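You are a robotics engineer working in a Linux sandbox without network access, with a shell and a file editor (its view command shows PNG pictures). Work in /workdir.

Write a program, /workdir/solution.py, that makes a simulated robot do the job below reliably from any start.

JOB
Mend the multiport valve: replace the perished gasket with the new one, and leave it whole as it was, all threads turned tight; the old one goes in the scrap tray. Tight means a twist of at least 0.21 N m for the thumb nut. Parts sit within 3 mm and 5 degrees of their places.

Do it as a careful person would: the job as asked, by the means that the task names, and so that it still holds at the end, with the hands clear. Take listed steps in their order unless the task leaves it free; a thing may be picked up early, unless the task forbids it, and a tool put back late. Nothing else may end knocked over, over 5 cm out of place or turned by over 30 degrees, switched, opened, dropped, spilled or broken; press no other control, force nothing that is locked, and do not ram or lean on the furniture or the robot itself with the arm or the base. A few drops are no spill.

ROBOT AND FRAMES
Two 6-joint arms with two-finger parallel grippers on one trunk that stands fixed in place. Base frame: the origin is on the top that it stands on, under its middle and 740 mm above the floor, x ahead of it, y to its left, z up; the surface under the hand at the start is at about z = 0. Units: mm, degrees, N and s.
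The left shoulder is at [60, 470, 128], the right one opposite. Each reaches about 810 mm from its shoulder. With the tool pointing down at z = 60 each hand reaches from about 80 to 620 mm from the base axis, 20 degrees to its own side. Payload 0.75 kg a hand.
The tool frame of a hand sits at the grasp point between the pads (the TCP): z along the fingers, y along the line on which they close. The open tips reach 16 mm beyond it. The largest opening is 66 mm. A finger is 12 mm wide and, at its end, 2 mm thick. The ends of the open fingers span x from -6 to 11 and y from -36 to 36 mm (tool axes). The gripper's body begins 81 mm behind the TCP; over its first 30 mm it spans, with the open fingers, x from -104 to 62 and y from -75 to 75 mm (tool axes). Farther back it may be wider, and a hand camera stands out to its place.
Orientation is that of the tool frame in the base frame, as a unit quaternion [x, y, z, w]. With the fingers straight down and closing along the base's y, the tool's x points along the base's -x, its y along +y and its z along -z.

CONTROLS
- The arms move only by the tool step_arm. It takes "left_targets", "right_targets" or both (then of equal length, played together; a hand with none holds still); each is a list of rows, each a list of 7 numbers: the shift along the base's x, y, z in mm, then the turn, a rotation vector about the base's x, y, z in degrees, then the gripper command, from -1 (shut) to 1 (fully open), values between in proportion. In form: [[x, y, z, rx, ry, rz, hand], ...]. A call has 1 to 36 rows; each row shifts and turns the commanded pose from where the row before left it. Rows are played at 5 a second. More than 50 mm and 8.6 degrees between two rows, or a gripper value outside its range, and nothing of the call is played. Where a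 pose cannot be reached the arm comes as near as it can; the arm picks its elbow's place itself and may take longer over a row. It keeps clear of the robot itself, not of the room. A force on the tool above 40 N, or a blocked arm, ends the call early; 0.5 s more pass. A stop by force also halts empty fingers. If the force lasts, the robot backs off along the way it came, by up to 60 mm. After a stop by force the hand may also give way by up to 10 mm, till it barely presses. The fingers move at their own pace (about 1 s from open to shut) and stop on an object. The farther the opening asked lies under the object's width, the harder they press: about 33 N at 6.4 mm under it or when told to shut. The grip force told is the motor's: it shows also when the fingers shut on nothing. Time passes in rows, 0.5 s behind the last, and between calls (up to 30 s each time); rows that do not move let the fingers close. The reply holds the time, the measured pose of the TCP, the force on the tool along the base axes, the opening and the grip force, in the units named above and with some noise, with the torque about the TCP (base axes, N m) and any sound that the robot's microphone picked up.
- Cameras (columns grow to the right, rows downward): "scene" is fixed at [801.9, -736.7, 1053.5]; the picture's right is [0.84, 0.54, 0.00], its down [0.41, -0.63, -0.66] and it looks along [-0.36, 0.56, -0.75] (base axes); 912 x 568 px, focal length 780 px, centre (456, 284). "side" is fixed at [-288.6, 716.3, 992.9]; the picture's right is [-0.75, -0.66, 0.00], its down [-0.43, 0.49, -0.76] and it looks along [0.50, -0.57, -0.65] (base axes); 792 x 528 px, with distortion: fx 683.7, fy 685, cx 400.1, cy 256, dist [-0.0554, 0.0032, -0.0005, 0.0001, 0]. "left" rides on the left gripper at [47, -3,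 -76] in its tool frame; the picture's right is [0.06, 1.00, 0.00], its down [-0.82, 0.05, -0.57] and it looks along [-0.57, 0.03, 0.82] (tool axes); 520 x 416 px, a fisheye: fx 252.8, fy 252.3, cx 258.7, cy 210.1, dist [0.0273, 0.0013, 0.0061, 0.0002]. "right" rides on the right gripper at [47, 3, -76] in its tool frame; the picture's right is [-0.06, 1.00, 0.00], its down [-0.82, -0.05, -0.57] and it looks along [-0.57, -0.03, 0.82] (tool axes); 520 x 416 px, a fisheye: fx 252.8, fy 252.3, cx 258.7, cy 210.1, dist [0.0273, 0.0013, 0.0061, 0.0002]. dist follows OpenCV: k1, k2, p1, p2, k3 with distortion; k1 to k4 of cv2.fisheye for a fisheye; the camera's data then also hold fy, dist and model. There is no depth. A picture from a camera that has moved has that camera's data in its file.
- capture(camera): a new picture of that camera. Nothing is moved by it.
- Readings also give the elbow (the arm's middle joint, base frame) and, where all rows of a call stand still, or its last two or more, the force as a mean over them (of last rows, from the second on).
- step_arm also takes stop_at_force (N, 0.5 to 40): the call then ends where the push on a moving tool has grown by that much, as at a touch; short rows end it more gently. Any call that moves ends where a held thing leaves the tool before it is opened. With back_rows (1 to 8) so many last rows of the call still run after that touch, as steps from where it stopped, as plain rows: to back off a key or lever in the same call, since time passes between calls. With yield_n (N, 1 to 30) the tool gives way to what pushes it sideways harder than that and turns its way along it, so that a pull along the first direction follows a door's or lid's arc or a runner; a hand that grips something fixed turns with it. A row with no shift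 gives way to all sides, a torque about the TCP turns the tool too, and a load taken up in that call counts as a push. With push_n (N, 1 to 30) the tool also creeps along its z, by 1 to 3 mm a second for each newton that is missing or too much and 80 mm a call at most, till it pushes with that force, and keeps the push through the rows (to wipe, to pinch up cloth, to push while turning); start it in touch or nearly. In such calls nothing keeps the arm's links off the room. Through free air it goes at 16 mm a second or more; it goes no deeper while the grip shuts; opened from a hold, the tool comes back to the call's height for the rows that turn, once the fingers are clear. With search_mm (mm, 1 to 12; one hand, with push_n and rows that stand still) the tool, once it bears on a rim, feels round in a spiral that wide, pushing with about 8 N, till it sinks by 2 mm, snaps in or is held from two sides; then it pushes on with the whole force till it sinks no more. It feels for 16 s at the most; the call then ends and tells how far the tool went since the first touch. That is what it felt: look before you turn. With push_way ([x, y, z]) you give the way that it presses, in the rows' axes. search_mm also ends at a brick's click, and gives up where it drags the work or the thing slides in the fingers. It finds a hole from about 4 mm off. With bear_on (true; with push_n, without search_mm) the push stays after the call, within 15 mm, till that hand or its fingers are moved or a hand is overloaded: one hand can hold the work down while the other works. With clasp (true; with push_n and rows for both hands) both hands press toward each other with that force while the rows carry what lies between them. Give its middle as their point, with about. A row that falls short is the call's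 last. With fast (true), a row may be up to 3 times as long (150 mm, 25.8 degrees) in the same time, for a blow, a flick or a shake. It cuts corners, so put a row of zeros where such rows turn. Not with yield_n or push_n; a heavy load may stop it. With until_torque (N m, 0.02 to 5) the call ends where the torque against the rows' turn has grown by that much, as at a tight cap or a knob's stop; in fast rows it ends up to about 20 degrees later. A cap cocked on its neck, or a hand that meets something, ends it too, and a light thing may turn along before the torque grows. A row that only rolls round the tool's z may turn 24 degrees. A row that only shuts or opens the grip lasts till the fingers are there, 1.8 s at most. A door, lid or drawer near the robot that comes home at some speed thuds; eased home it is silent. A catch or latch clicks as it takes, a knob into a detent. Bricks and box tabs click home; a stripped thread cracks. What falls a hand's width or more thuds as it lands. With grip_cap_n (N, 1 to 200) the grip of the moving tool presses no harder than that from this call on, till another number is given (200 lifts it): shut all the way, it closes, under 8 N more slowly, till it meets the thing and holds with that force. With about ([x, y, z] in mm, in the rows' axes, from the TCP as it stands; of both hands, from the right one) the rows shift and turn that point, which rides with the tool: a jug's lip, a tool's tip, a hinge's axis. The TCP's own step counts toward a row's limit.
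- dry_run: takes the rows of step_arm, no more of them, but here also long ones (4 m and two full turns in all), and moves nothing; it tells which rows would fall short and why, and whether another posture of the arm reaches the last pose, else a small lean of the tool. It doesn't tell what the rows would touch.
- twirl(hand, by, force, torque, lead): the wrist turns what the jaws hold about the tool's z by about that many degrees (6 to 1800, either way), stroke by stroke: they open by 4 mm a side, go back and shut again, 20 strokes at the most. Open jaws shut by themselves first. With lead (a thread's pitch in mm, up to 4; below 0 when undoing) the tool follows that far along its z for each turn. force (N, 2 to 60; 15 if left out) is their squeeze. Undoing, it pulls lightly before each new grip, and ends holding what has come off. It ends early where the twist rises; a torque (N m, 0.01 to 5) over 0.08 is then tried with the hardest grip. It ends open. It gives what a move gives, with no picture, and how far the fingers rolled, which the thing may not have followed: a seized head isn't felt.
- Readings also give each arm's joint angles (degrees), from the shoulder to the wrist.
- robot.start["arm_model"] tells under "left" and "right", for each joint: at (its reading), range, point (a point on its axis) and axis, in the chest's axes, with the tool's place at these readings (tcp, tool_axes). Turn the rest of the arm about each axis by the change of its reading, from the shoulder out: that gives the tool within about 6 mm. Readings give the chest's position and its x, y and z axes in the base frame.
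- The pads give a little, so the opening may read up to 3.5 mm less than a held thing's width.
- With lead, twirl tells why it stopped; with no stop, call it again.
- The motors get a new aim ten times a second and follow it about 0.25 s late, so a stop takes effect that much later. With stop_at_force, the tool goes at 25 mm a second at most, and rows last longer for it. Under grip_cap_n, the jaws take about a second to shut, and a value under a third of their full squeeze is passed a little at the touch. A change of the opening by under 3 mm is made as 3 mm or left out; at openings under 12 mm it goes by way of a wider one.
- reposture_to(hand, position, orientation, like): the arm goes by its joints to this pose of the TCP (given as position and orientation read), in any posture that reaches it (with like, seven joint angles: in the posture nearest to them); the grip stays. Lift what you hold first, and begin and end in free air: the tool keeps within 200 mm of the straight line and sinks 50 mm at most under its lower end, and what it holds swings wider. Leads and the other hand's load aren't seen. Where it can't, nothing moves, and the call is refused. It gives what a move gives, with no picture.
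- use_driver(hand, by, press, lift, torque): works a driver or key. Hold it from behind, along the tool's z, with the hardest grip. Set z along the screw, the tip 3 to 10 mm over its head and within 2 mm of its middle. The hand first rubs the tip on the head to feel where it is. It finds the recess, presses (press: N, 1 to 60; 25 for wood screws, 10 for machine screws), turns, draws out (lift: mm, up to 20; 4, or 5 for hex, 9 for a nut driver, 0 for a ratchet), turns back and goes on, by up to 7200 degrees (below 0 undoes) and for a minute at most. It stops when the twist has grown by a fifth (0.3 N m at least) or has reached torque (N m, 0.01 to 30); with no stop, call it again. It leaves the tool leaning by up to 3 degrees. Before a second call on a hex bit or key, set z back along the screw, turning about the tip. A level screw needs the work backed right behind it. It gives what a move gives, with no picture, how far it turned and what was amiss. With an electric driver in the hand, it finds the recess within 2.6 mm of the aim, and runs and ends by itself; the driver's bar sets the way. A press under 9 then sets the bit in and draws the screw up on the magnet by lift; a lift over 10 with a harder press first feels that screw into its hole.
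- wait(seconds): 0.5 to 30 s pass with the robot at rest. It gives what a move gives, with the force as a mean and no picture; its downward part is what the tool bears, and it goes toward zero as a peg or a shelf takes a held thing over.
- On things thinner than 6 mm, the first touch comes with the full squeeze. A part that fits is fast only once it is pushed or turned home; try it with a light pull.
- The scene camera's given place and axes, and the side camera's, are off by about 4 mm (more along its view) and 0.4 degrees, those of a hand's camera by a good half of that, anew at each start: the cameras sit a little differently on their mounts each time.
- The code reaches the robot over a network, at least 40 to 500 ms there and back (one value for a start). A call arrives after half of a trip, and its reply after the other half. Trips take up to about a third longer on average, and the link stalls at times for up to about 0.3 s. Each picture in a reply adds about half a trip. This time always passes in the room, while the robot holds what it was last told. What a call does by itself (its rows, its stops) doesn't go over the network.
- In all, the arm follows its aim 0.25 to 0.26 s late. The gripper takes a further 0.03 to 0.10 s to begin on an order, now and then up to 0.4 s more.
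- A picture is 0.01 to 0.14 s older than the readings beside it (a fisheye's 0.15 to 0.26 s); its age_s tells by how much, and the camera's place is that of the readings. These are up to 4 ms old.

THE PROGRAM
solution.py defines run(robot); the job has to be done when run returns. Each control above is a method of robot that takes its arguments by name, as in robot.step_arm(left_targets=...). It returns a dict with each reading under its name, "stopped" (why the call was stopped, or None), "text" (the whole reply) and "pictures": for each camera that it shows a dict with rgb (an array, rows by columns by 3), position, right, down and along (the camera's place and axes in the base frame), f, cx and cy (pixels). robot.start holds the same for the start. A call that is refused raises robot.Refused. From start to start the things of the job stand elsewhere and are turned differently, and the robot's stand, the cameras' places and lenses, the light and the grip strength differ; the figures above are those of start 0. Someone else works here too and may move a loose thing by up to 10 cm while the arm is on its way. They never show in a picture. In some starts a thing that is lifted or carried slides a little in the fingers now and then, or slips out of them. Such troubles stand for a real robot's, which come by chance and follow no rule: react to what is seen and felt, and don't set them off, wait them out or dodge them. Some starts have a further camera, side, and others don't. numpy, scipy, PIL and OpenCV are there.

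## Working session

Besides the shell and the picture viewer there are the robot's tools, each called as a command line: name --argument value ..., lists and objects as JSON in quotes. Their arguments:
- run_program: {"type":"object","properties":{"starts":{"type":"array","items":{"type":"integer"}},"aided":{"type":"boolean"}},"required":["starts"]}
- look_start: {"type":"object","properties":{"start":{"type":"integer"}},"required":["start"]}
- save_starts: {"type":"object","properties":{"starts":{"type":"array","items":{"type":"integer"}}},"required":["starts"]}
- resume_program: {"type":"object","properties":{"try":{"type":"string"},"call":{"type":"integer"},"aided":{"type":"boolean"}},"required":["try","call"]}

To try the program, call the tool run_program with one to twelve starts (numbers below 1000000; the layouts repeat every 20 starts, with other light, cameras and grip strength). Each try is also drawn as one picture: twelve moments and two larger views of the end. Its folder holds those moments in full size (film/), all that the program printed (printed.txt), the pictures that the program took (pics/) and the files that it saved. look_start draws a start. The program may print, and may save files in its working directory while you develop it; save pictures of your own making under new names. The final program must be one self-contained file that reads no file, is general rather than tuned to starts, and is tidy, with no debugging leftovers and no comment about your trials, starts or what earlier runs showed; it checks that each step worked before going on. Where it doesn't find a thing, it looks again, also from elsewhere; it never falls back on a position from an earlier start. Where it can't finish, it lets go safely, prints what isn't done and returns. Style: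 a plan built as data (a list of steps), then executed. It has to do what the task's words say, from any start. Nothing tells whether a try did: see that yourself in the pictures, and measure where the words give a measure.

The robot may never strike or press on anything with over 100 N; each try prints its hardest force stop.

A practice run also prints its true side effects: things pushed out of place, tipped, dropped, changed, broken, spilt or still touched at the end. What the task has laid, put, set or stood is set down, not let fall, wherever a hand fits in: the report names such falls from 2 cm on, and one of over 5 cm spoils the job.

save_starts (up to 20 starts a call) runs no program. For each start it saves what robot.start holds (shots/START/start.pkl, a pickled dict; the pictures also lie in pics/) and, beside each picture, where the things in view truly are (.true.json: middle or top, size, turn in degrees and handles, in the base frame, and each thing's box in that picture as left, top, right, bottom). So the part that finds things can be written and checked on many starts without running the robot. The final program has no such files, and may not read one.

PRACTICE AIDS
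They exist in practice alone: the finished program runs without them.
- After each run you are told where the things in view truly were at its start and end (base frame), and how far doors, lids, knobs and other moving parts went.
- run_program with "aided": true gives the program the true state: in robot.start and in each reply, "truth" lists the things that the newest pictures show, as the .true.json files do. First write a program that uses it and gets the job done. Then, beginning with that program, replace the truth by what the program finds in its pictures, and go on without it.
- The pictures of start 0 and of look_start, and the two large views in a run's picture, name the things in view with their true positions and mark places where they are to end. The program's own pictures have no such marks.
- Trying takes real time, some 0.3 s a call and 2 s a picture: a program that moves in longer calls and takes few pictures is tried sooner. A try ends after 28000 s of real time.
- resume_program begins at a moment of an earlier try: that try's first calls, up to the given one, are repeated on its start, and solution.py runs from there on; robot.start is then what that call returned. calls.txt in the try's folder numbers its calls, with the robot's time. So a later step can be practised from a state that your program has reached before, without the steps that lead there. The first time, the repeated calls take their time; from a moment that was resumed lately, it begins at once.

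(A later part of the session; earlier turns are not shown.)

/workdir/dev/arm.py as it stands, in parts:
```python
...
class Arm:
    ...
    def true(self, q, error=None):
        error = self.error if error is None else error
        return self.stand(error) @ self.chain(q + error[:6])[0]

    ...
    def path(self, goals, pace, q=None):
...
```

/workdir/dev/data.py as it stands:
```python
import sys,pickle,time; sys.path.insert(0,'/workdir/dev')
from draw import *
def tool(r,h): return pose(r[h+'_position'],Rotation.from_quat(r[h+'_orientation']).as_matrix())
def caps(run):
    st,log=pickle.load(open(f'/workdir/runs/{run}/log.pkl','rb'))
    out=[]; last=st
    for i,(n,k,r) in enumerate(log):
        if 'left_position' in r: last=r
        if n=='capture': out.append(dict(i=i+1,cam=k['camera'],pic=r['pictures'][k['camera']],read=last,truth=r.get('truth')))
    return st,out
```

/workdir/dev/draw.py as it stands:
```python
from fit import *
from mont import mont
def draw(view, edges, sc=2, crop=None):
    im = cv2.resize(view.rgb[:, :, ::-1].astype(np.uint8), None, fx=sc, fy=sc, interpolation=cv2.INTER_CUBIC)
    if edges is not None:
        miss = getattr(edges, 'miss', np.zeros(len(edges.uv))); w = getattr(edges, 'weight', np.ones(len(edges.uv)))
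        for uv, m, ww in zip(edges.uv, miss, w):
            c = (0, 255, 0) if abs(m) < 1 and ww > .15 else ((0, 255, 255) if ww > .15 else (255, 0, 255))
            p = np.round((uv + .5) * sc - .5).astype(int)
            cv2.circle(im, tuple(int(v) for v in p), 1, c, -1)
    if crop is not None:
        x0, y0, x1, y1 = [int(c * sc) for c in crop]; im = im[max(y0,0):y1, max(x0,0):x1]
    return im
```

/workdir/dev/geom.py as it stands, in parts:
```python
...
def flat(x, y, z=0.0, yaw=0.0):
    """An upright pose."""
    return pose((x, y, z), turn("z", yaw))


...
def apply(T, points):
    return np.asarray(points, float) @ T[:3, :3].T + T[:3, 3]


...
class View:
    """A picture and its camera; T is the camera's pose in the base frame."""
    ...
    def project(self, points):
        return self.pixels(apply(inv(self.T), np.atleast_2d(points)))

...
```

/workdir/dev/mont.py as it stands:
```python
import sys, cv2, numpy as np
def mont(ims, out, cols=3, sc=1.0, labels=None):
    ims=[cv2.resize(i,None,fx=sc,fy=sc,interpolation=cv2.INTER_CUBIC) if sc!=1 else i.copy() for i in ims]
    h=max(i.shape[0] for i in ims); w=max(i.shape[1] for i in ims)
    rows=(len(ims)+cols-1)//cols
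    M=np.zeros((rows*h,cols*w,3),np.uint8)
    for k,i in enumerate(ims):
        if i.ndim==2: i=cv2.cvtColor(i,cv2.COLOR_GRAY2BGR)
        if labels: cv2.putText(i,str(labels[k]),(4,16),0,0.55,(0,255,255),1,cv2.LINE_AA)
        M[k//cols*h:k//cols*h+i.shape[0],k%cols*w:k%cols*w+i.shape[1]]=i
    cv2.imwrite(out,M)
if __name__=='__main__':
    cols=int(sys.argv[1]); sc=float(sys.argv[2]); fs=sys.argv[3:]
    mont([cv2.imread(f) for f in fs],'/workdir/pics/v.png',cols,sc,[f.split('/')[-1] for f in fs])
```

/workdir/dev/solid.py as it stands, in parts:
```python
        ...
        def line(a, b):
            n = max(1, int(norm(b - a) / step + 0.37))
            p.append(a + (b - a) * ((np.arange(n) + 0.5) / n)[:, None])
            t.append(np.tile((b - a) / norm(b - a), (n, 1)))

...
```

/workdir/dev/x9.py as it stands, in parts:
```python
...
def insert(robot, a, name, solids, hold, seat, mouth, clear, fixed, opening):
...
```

View /workdir/pics/v.png

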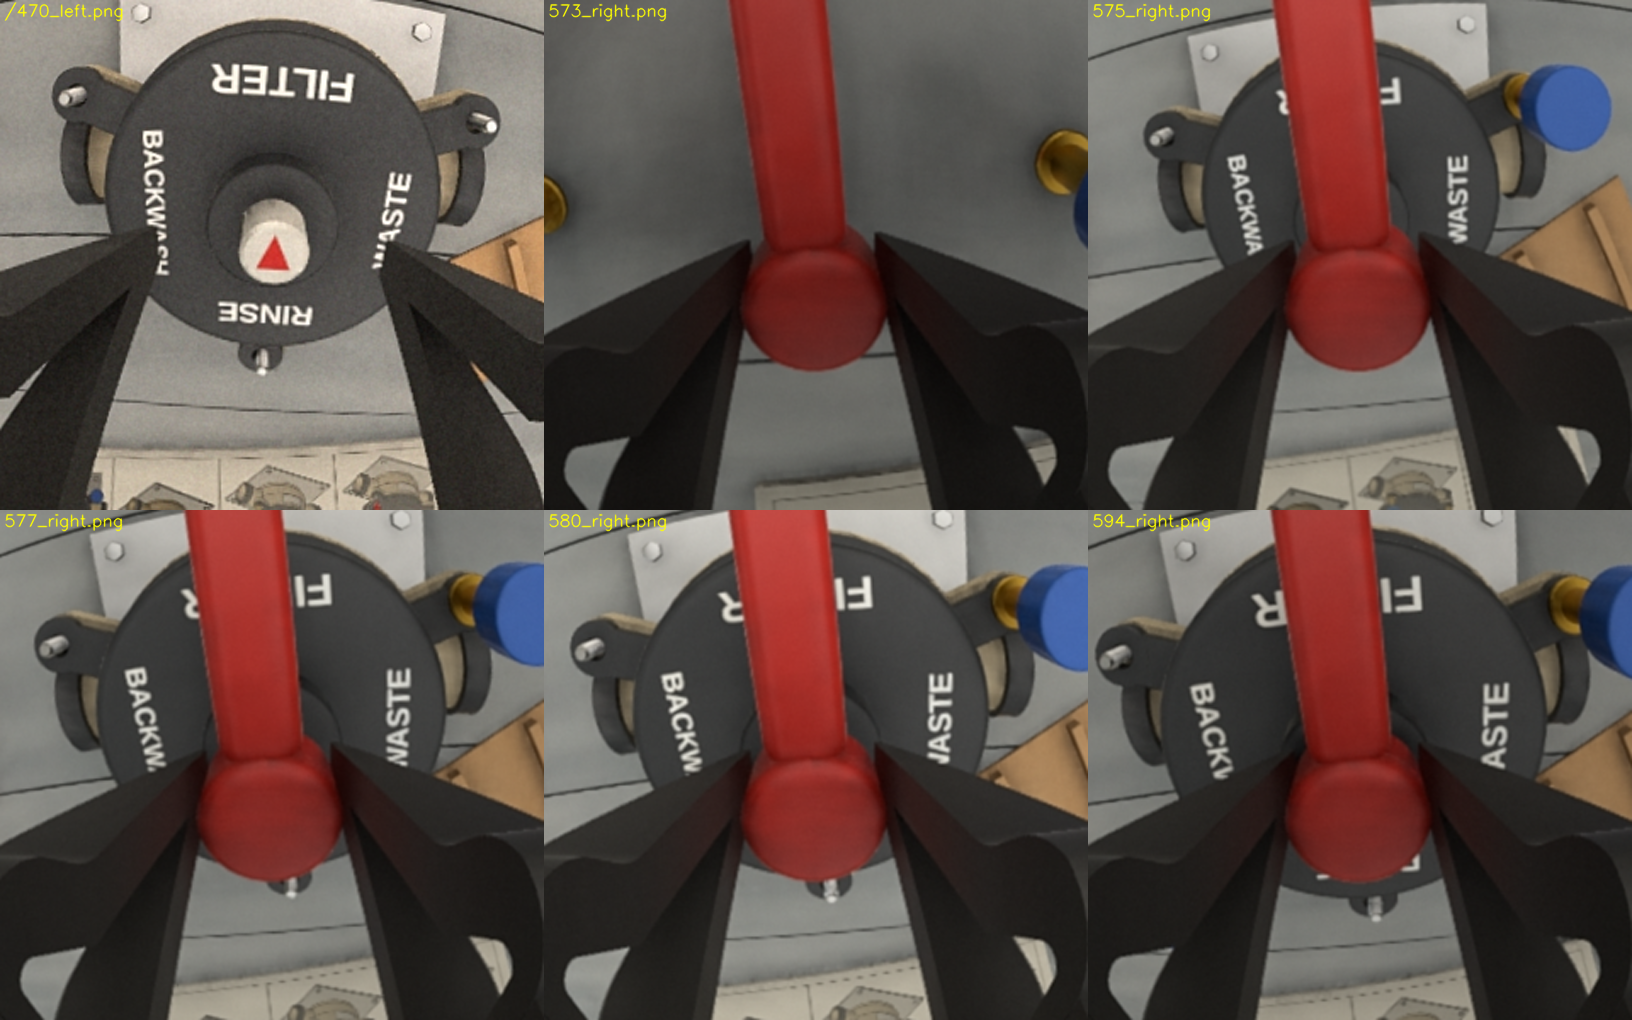

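```bash
cd /workdir; ls shots/0 shots/0/pics; python3 - <<'EOF'
import cv2,glob,sys,pickle
sys.path.insert(0,'/workdir/dev')
from mont import mont
ims=[]
for s in range(20):
    st=pickle.load(open(f'/workdir/shots/{s}/start.pkl','rb')); ims.append(st['pictures']['scene']['rgb'][:,:,::-1].copy())
    p=st['pictures']['scene']
    if s<20: print(s,[round(x) for x in p['position']],round(p['f']),p['rgb'].shape,p.get('model'),'side' in st['pictures'])
mont(ims,'/workdir/pics/v.png',4,0.52,list(range(20)))
print(st['arm_model']['right']['range'])
EOF
```

```text
shots/0:
pics
start.pkl

shots/0/pics:
000_left.json
000_left.png
000_left.true.json
000_right.json
000_right.png
000_right.true.json
000_scene.json
000_scene.png
000_scene.true.json
000_side.json
000_side.png
000_side.true.json
0 [802, -737, 1054] 780 (568, 912, 3) None True
1 [-612, -1145, 1234] 780 (568, 912, 3) None True
2 [-330, 417, 769] 723 (568, 912, 3) None True
3 [-225, 344, 774] 780 (568, 912, 3) None True
4 [-324, -284, 852] 731 (568, 912, 3) None True
5 [-291, 461, 832] 633 (568, 912, 3) None True
6 [-153, -584, 867] 750 (568, 912, 3) None True
7 [-388, -1041, 1266] 780 (568, 912, 3) None True
8 [-324, -639, 715] 780 (568, 912, 3) None True
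9 [-546, 602, 998] 780 (568, 912, 3) None True
10 [-170, 582, 698] 642 (568, 912, 3) None True
11 [-199, 568, 1135] 780 (568, 912, 3) None True
12 [-548, 548, 986] 780 (568, 912, 3) None True
13 [-543, 911, 1229] 780 (568, 912, 3) None True
14 [-257, 753, 1011] 780 (568, 912, 3) None True
15 [-426, -1112, 1260] 780 (568, 912, 3) None True
16 [-597, -940, 1261] 780 (568, 912, 3) None True
17 [-636, -1062, 1130] 780 (568, 912, 3) None True
18 [-227, 522, 1187] 780 (568, 912, 3) None True
19 [-579, -970, 1240] 780 (568, 912, 3) None True
[[-175.0, 175.0], [-104.0, 70.0], [0.0, 0.0], [2.0, 178.0], [-175.0, 175.0], [-105.0, 126.0], [-175.0, 175.0]]
```

View /workdir/pics/v.png

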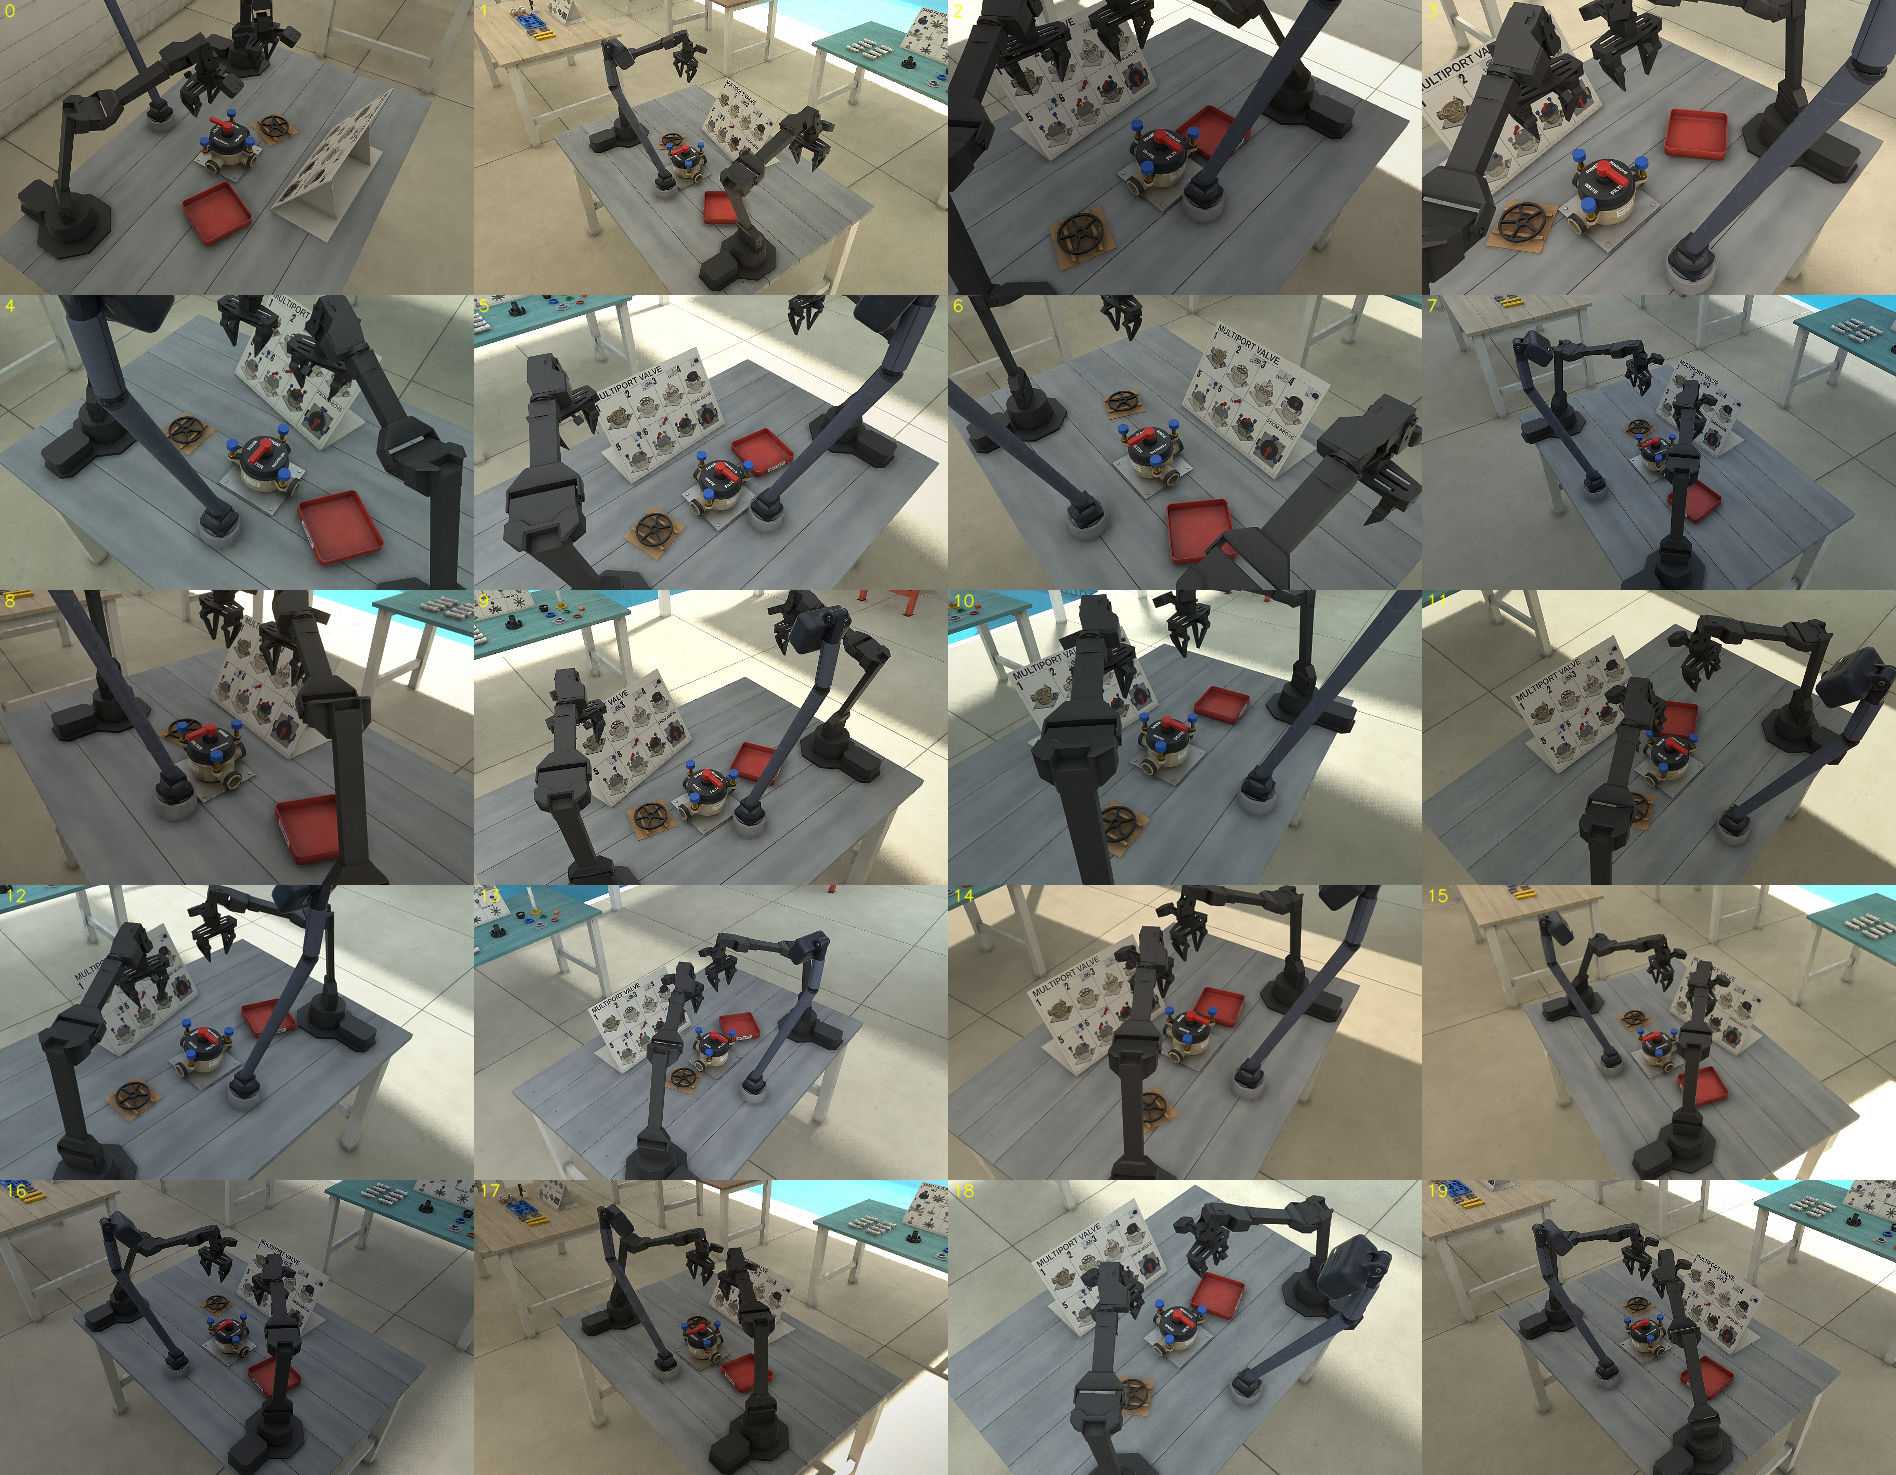

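```bash
cd /workdir; python3 - <<'EOF'
import cv2,glob,sys,pickle,json
sys.path.insert(0,'/workdir/dev')
from mont import mont
ims=[];lab=[]
for s in range(20):
    st=pickle.load(open(f'/workdir/shots/{s}/start.pkl','rb'))
    tr={}
    for c in ('scene','side','left','right'):
        for t in (lambda j: j if isinstance(j,list) else j.get('things',j))(json.load(open(f'/workdir/shots/{s}/pics/000_{c}.true.json'))): tr[t['name']]=t
    f=lambda n:([round(x) for x in tr[n]['centre'][:2]],round(tr[n]['yaw']))
    print(s,[round(x) for x in st['left_position']],[round(x) for x in st['right_position']],'V',round(tr['valve cover']['centre'][0]-18),round(tr['valve cover']['centre'][1]),'card',f('packing card'),'tray',f('scrap tray'),'leaf',f('leaflet'))
    if s<10:
      for c in ('left','right'): ims.append(st['pictures'][c]['rgb'][:,:,::-1].copy()); lab.append(f'{s} {c}')
mont(ims,'/workdir/pics/v.png',5,0.75,lab)
EOF
```

```text
0 [312, 166, 293] [275, -88, 292] V 290 0 card ([360, 193], -116) tray ([392, -216], -117) leaf ([622, 90], -93)
1 [308, 284, 335] [301, -470, 325] V 140 50 card ([211, 283], -129) tray ([129, -236], -128) leaf ([465, 65], -96)
2 [317, 157, 292] [285, -47, 292] V 140 0 card ([142, 255], -110) tray ([131, -189], -88) leaf ([496, -25], -87)
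3 [279, 75, 292] [263, -120, 293] V 240 0 card ([348, 163], -57) tray ([236, -319], -56) leaf ([596, -19], -83)
4 [318, 155, 293] [281, -66, 292] V 190 0 card ([188, 271], -91) tray ([169, -233], -129) leaf ([516, 87], -108)
5 [346, 336, 294] [301, -470, 325] V 140 50 card ([173, 269], -76) tray ([176, -177], -101) leaf ([466, 21], -88)
6 [348, 304, 293] [301, -470, 325] V 240 50 card ([330, 341], -110) tray ([200, -208], -123) leaf ([572, -4], -91)
7 [311, 168, 293] [314, -160, 292] V 290 0 card ([352, 239], -75) tray ([303, -261], -80) leaf ([603, 103], -83)
8 [287, 206, 293] [283, -58, 291] V 140 50 card ([182, 247], -74) tray ([209, -268], -115) leaf ([444, 165], -93)
9 [324, 324, 294] [301, -470, 325] V 140 50 card ([209, 221], -103) tray ([167, -203], -62) leaf ([474, 114], -75)
10 [315, 160, 293] [316, -158, 292] V 290 0 card ([248, 274], -85) tray ([287, -323], -84) leaf ([596, -3], -94)
11 [275, 87, 292] [295, -194, 293] V 290 -50 card ([277, 148], -60) tray ([407, -218], -58) leaf ([642, 0], -93)
12 [262, 122, 292] [313, -164, 292] V 190 0 card ([218, 253], -85) tray ([198, -307], -113) leaf ([538, 10], -77)
13 [283, 55, 292] [305, -177, 293] V 240 -50 card ([260, 120], -71) tray ([276, -277], -128) leaf ([568, 47], -91)
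14 [275, 86, 292] [316, -156, 292] V 240 -50 card ([203, 236], -115) tray ([251, -262], -77) leaf ([536, 39], -98)
15 [280, 70, 292] [313, -163, 292] V 190 -50 card ([228, 228], -88) tray ([259, -288], -101) leaf ([542, 12], -78)
16 [280, 70, 292] [288, -206, 294] V 240 -50 card ([389, 191], -85) tray ([243, -305], -102) leaf ([596, -26], -94)
17 [268, 108, 292] [266, -112, 292] V 190 0 card ([300, 174], -82) tray ([237, -224], -100) leaf ([542, 66], -92)
18 [301, 187, 293] [267, -109, 292] V 290 0 card ([249, 257], -54) tray ([303, -222], -70) leaf ([629, 18], -92)
19 [306, 177, 292] [289, -36, 291] V 240 50 card ([395, 296], -90) tray ([297, -265], -86) leaf ([585, -35], -94)
```

View /workdir/pics/v.png

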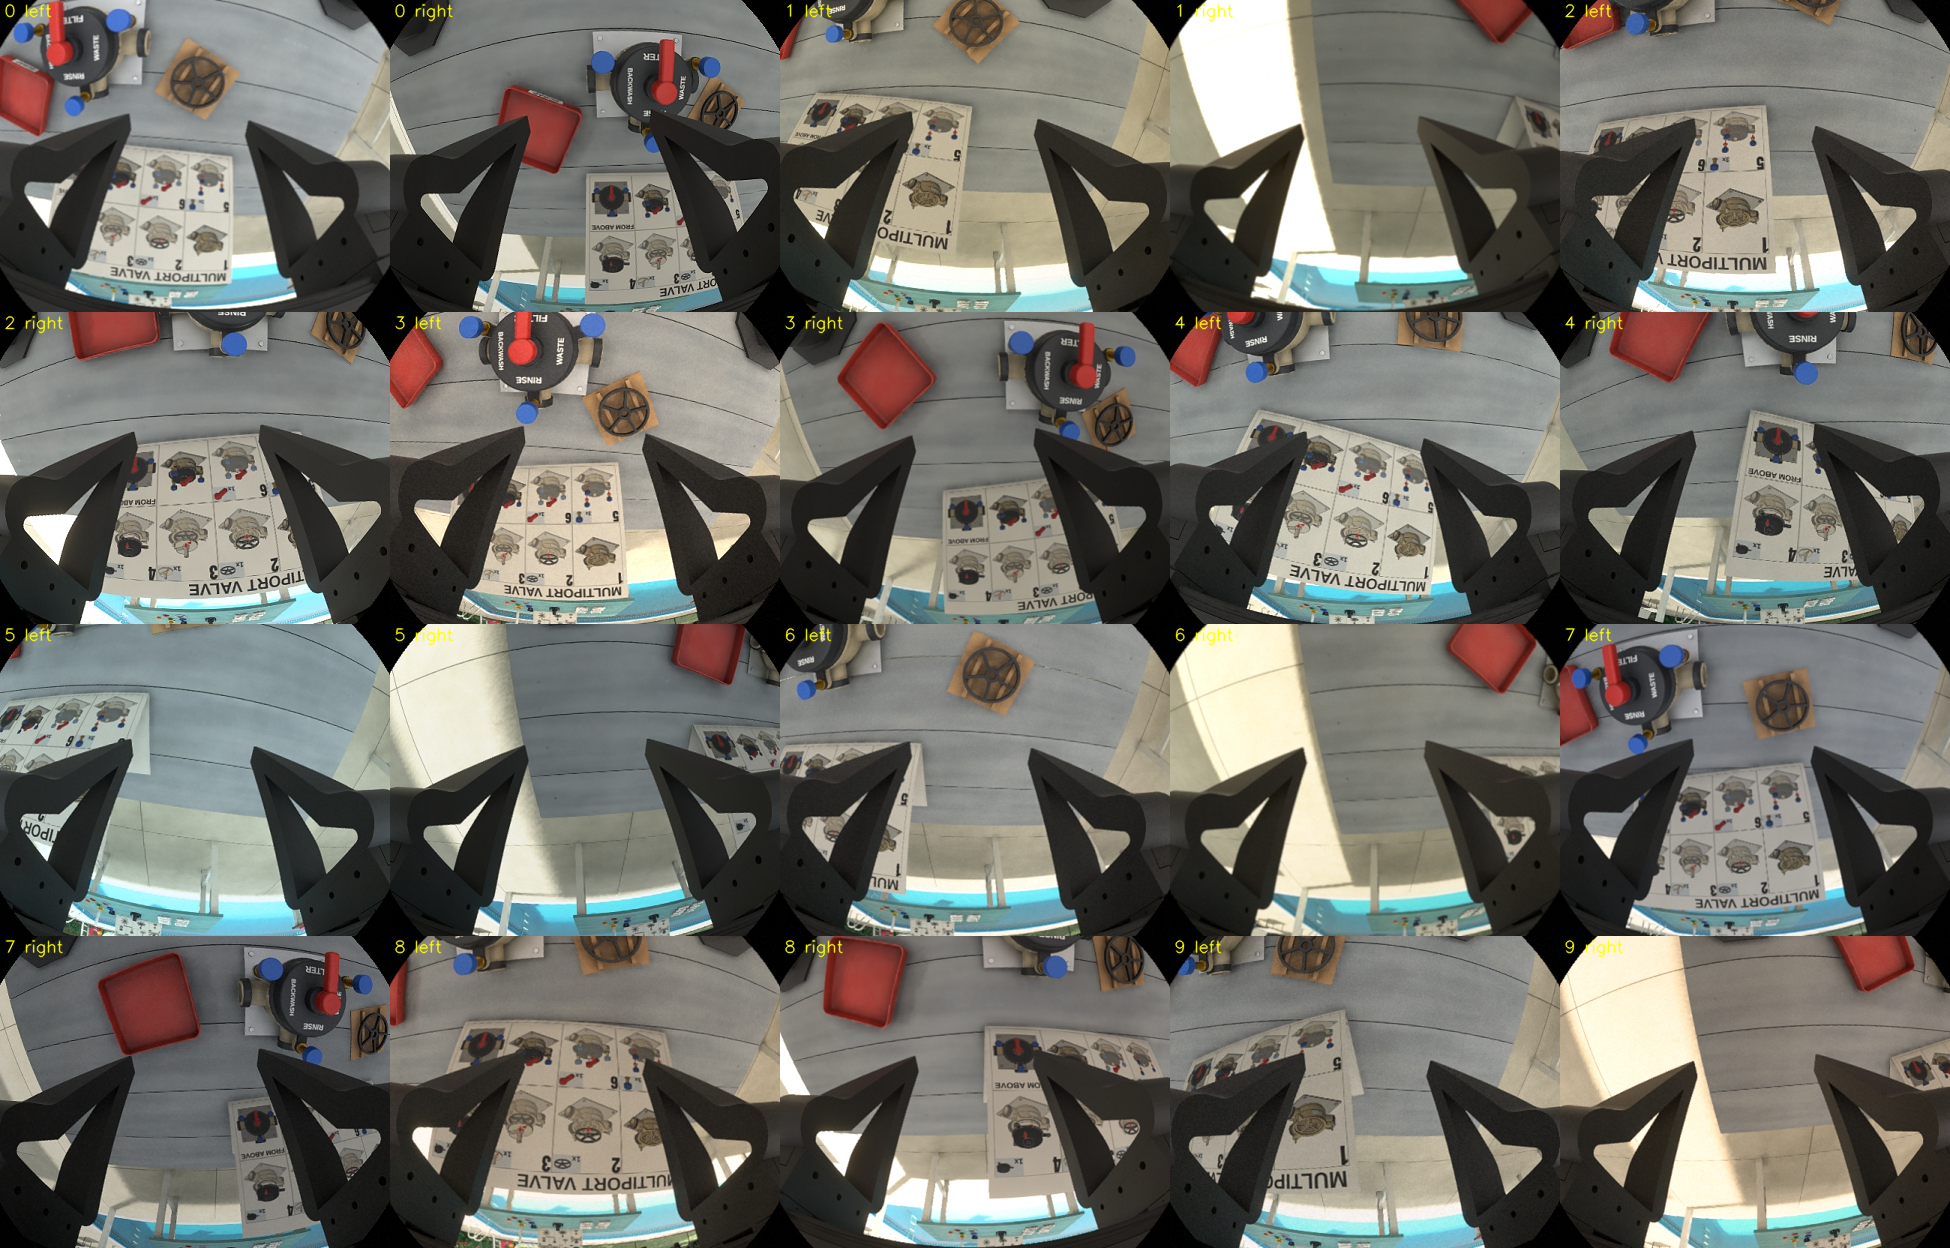

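```bash
cd /workdir/dev; cat > t21.py <<'EOF'
from data import *
from parts import *
import itertools
BOX=[((-30,25),(-75,75),(-111,-81)),((-104,-30),(-25,25),(-135,-81)),((25,62),(-22,22),(-105,-66)),((-35,35),(-35,35),(-200,-111))]
ims=[]
for s,cam,side in ((0,'scene','right'),(0,'side','left'),(3,'scene','right'),(10,'scene','right'),(12,'scene','right'),(18,'scene','right'),(14,'scene','right'),(6,'scene','left')):
    st=pickle.load(open(f'/workdir/shots/{s}/start.pkl','rb')); v=View(st['pictures'][cam]); T=tool(st,side)
    c=v.project(apply(T,[[0,0,-70]]))[0]; sc=3; x0,y0=int(c[0]-110),max(0,int(c[1]-95))
    im=cv2.resize(np.clip(v.rgb[:,:,::-1]*1.8,0,255).astype(np.uint8),None,fx=sc,fy=sc,interpolation=cv2.INTER_CUBIC)
    for b,col in zip(BOX,((0,255,0),(0,0,255),(255,255,0),(0,255,255))):
        P=np.array(list(itertools.product(*b)),float); uv=(v.project(apply(T,P))+.5)*sc
        for i in range(8):
            for j in (1,2,4):
                if not i&j: cv2.line(im,tuple(uv[i].astype(int).tolist()),tuple(uv[i|j].astype(int).tolist()),col,1)
    for y in (-33,33): cv2.circle(im,tuple(((v.project(apply(T,[[4,y,16]]))[0]+.5)*sc).astype(int).tolist()),3,(255,0,255),-1)
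    ims.append(im[y0*sc:(y0+190)*sc,max(x0,0)*sc:(x0+220)*sc])
mont(ims,'/workdir/pics/v.png',4,0.75)
EOF
python3 t21.py
```

```text
(no output)
```

View /workdir/pics/v.png

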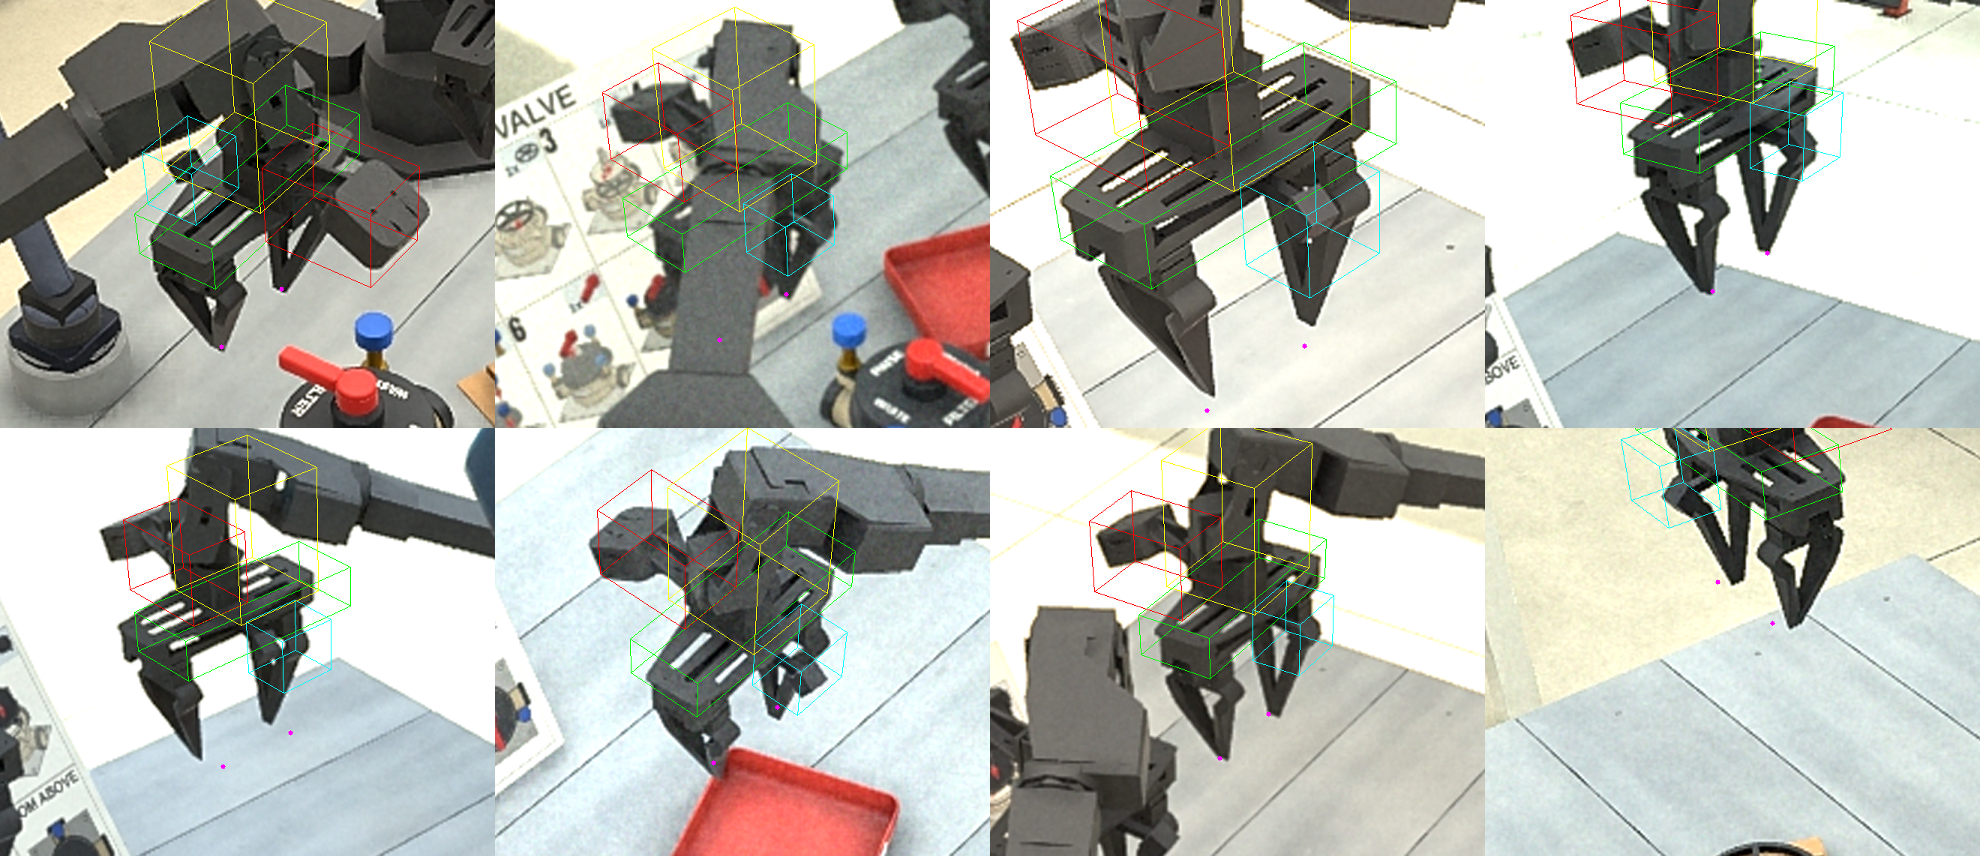

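```bash
cd /workdir/dev
python3 - <<'EOF'
import pickle,numpy as np,json
st=pickle.load(open('/workdir/shots/0/start.pkl','rb'))
m=st['arm_model']['right']
for k in m: print(k,m[k])
print([t for t in json.load(open('/workdir/shots/0/pics/000_scene.true.json')) if t['name']=='leaflet'])
EOF
cat > t22.py <<'EOF'
from data import *
from parts import *
import json
def truth(s):
    tr={}
    for c in ('scene','side','left','right'):
        try: j=json.load(open(f'/workdir/shots/{s}/pics/000_{c}.true.json'))
        except FileNotFoundError: continue
        for t in j: tr[t['name']]=t
    c=tr['valve cover']['centre']; f=lambda n,z=0: flat(*tr[n]['centre'][:2],z,tr[n]['yaw']+90)
    return dict(valve=flat(c[0]-18,c[1]),card=f('packing card'),tray=f('scrap tray'),leaflet=f('leaflet'),gasket=f('new gasket',12))
if __name__=='__main__':
  ims=[]
  for s,cam in ((0,'scene'),(0,'side'),(3,'side'),(6,'scene'),(9,'scene'),(4,'side')):
    st=pickle.load(open(f'/workdir/shots/{s}/start.pkl','rb')); v=View(st['pictures'][cam]); T=truth(s)['leaflet']; sc=2
    im=cv2.resize(v.rgb[:,:,::-1].astype(np.uint8),None,fx=sc,fy=sc)
    for P in ([(-96,-210,0),(-96,210,0),(96,210,0),(96,-210,0)],[(-96,-210,0),(-96,210,0),(40,210,265),(40,-210,265)]):
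        uv=(v.project(apply(T,P))+.5)*sc; cv2.polylines(im,[uv.astype(np.int32)],True,(0,255,0),1)
    c=(v.project(apply(T,[[0,0,100]]))[0]*sc).astype(int); x0,y0=max(0,c[0]-330),max(0,c[1]-330); ims.append(im[y0:y0+660,x0:x0+660])
  mont(ims,'/workdir/pics/v.png',3,.9)
EOF
python3 t22.py
```

```text
at [60.6, 20.31, 0.0, 49.58, 0.03, 111.01, 60.34]
range [[-175.0, 175.0], [-104.0, 70.0], [0.0, 0.0], [2.0, 178.0], [-175.0, 175.0], [-105.0, 126.0], [-175.0, 175.0]]
point [[60.0, -470.0, -48.0], [60.0, -470.0, 0.0], [60.0, -470.0, 0.0], [138.5, -330.6, 260.7], [230.7, -167.0, 329.5], [276.8, -85.2, 363.8], [276.0, -86.6, 259.1]]
axis [[0.0, 0.0, 1.0], [-0.8712, 0.4908, 0.0], [0.0, 0.0, 0.0], [-0.8712, 0.4908, 0.0], [0.4609, 0.8181, 0.3438], [-0.8713, 0.4907, 0.0005], [-0.0082, -0.0135, -0.9999]]
slides [False, False, False, False, False, False, False]
tcp [275.3, -87.9, 164.1]
tool_axes [[-1.0, -0.0039, 0.0074], [-0.004, 0.9999, -0.0135], [-0.0074, -0.0135, -0.9999]]Traceback (most recent call last):
  File "<stdin>", line 5, in <module>
TypeError: string indices must be integers, not 'str'
Traceback (most recent call last):
  File "/workdir/dev/t22.py", line 15, in <module>
    st=pickle.load(open(f'/workdir/shots/{s}/start.pkl','rb')); v=View(st['pictures'][cam]); T=truth(s)['leaflet']; sc=2
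                                                                                               ~~~~~^^^
  File "/workdir/dev/t22.py", line 9, in truth
    for t in j: tr[t['name']]=t
                   ~^^^^^^^^
TypeError: string indices must be integers, not 'str'
```

View /workdir/pics/v.png

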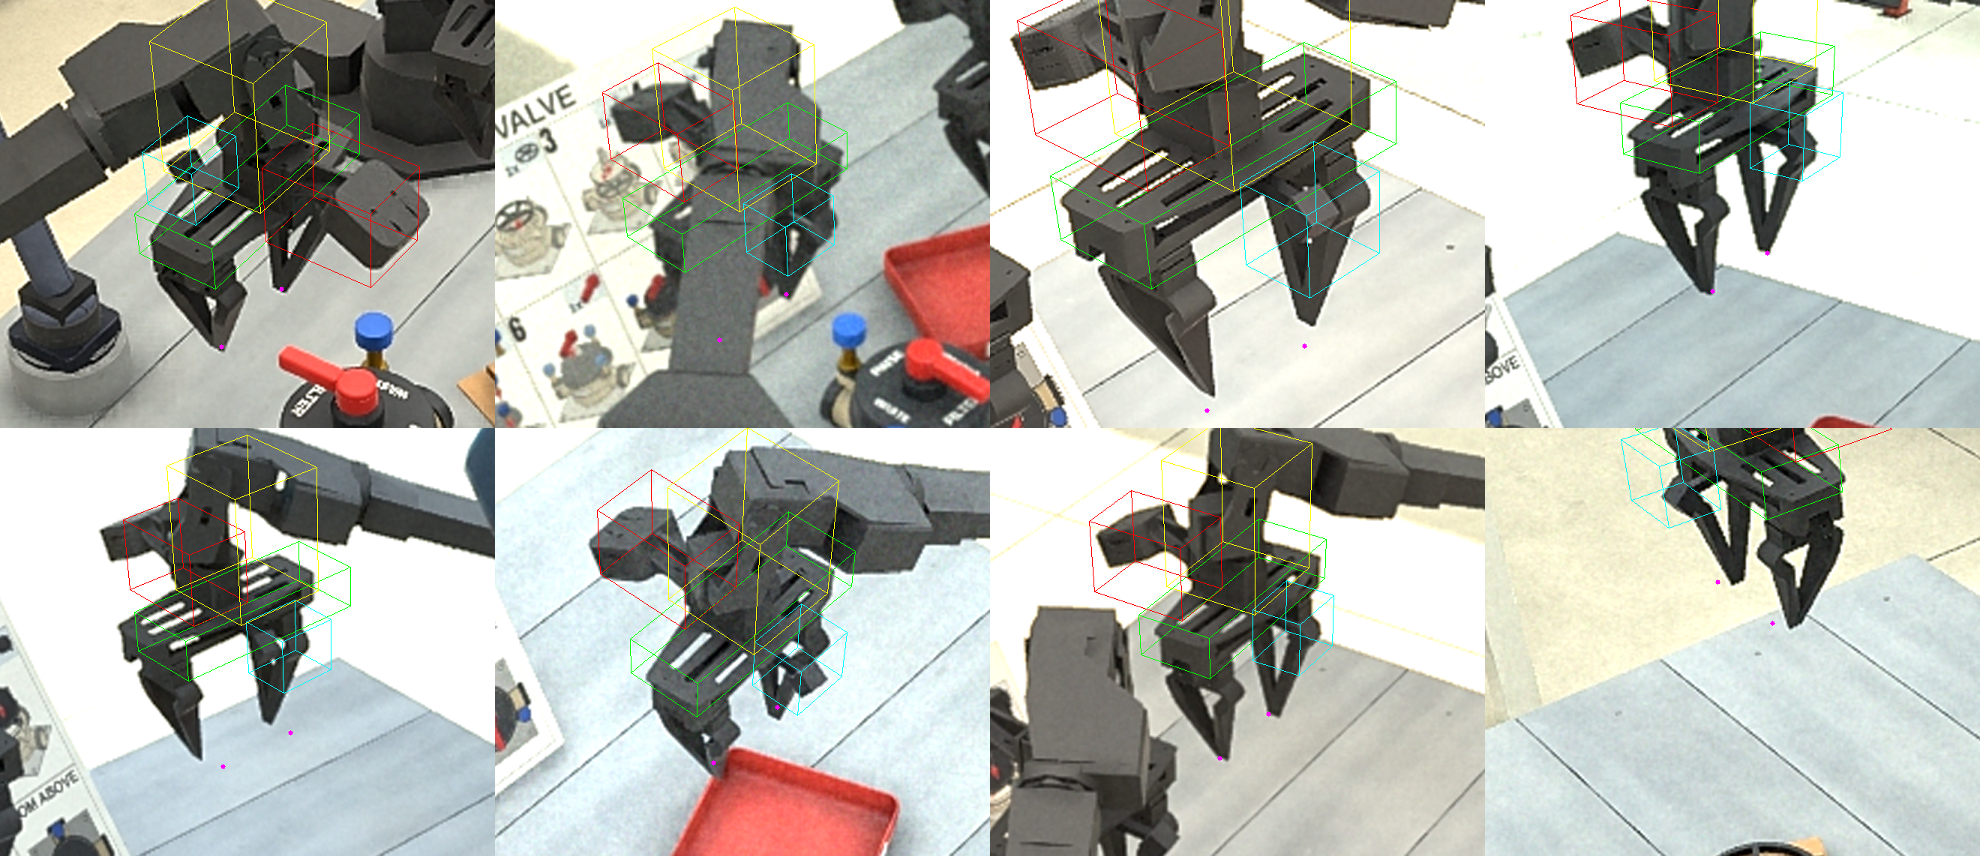

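```bash
cd /workdir/dev; sed -i "s/for t in j: tr/for t in j['things']: tr/" t22.py; python3 t22.py; grep -o '"name": "leaflet[^}]*' -z ../shots/0/pics/000_scene.true.json | tr -d ' \n' | head -c 400
```

```text
"name":"leaflet","centre":[622.0,90.0,133.0],"size":[420.0,193.0,265.0],"yaw":-93.0,"tilt":0,"foot_top_z":[0.0,265.0],"box":[519,169,757,468]
```

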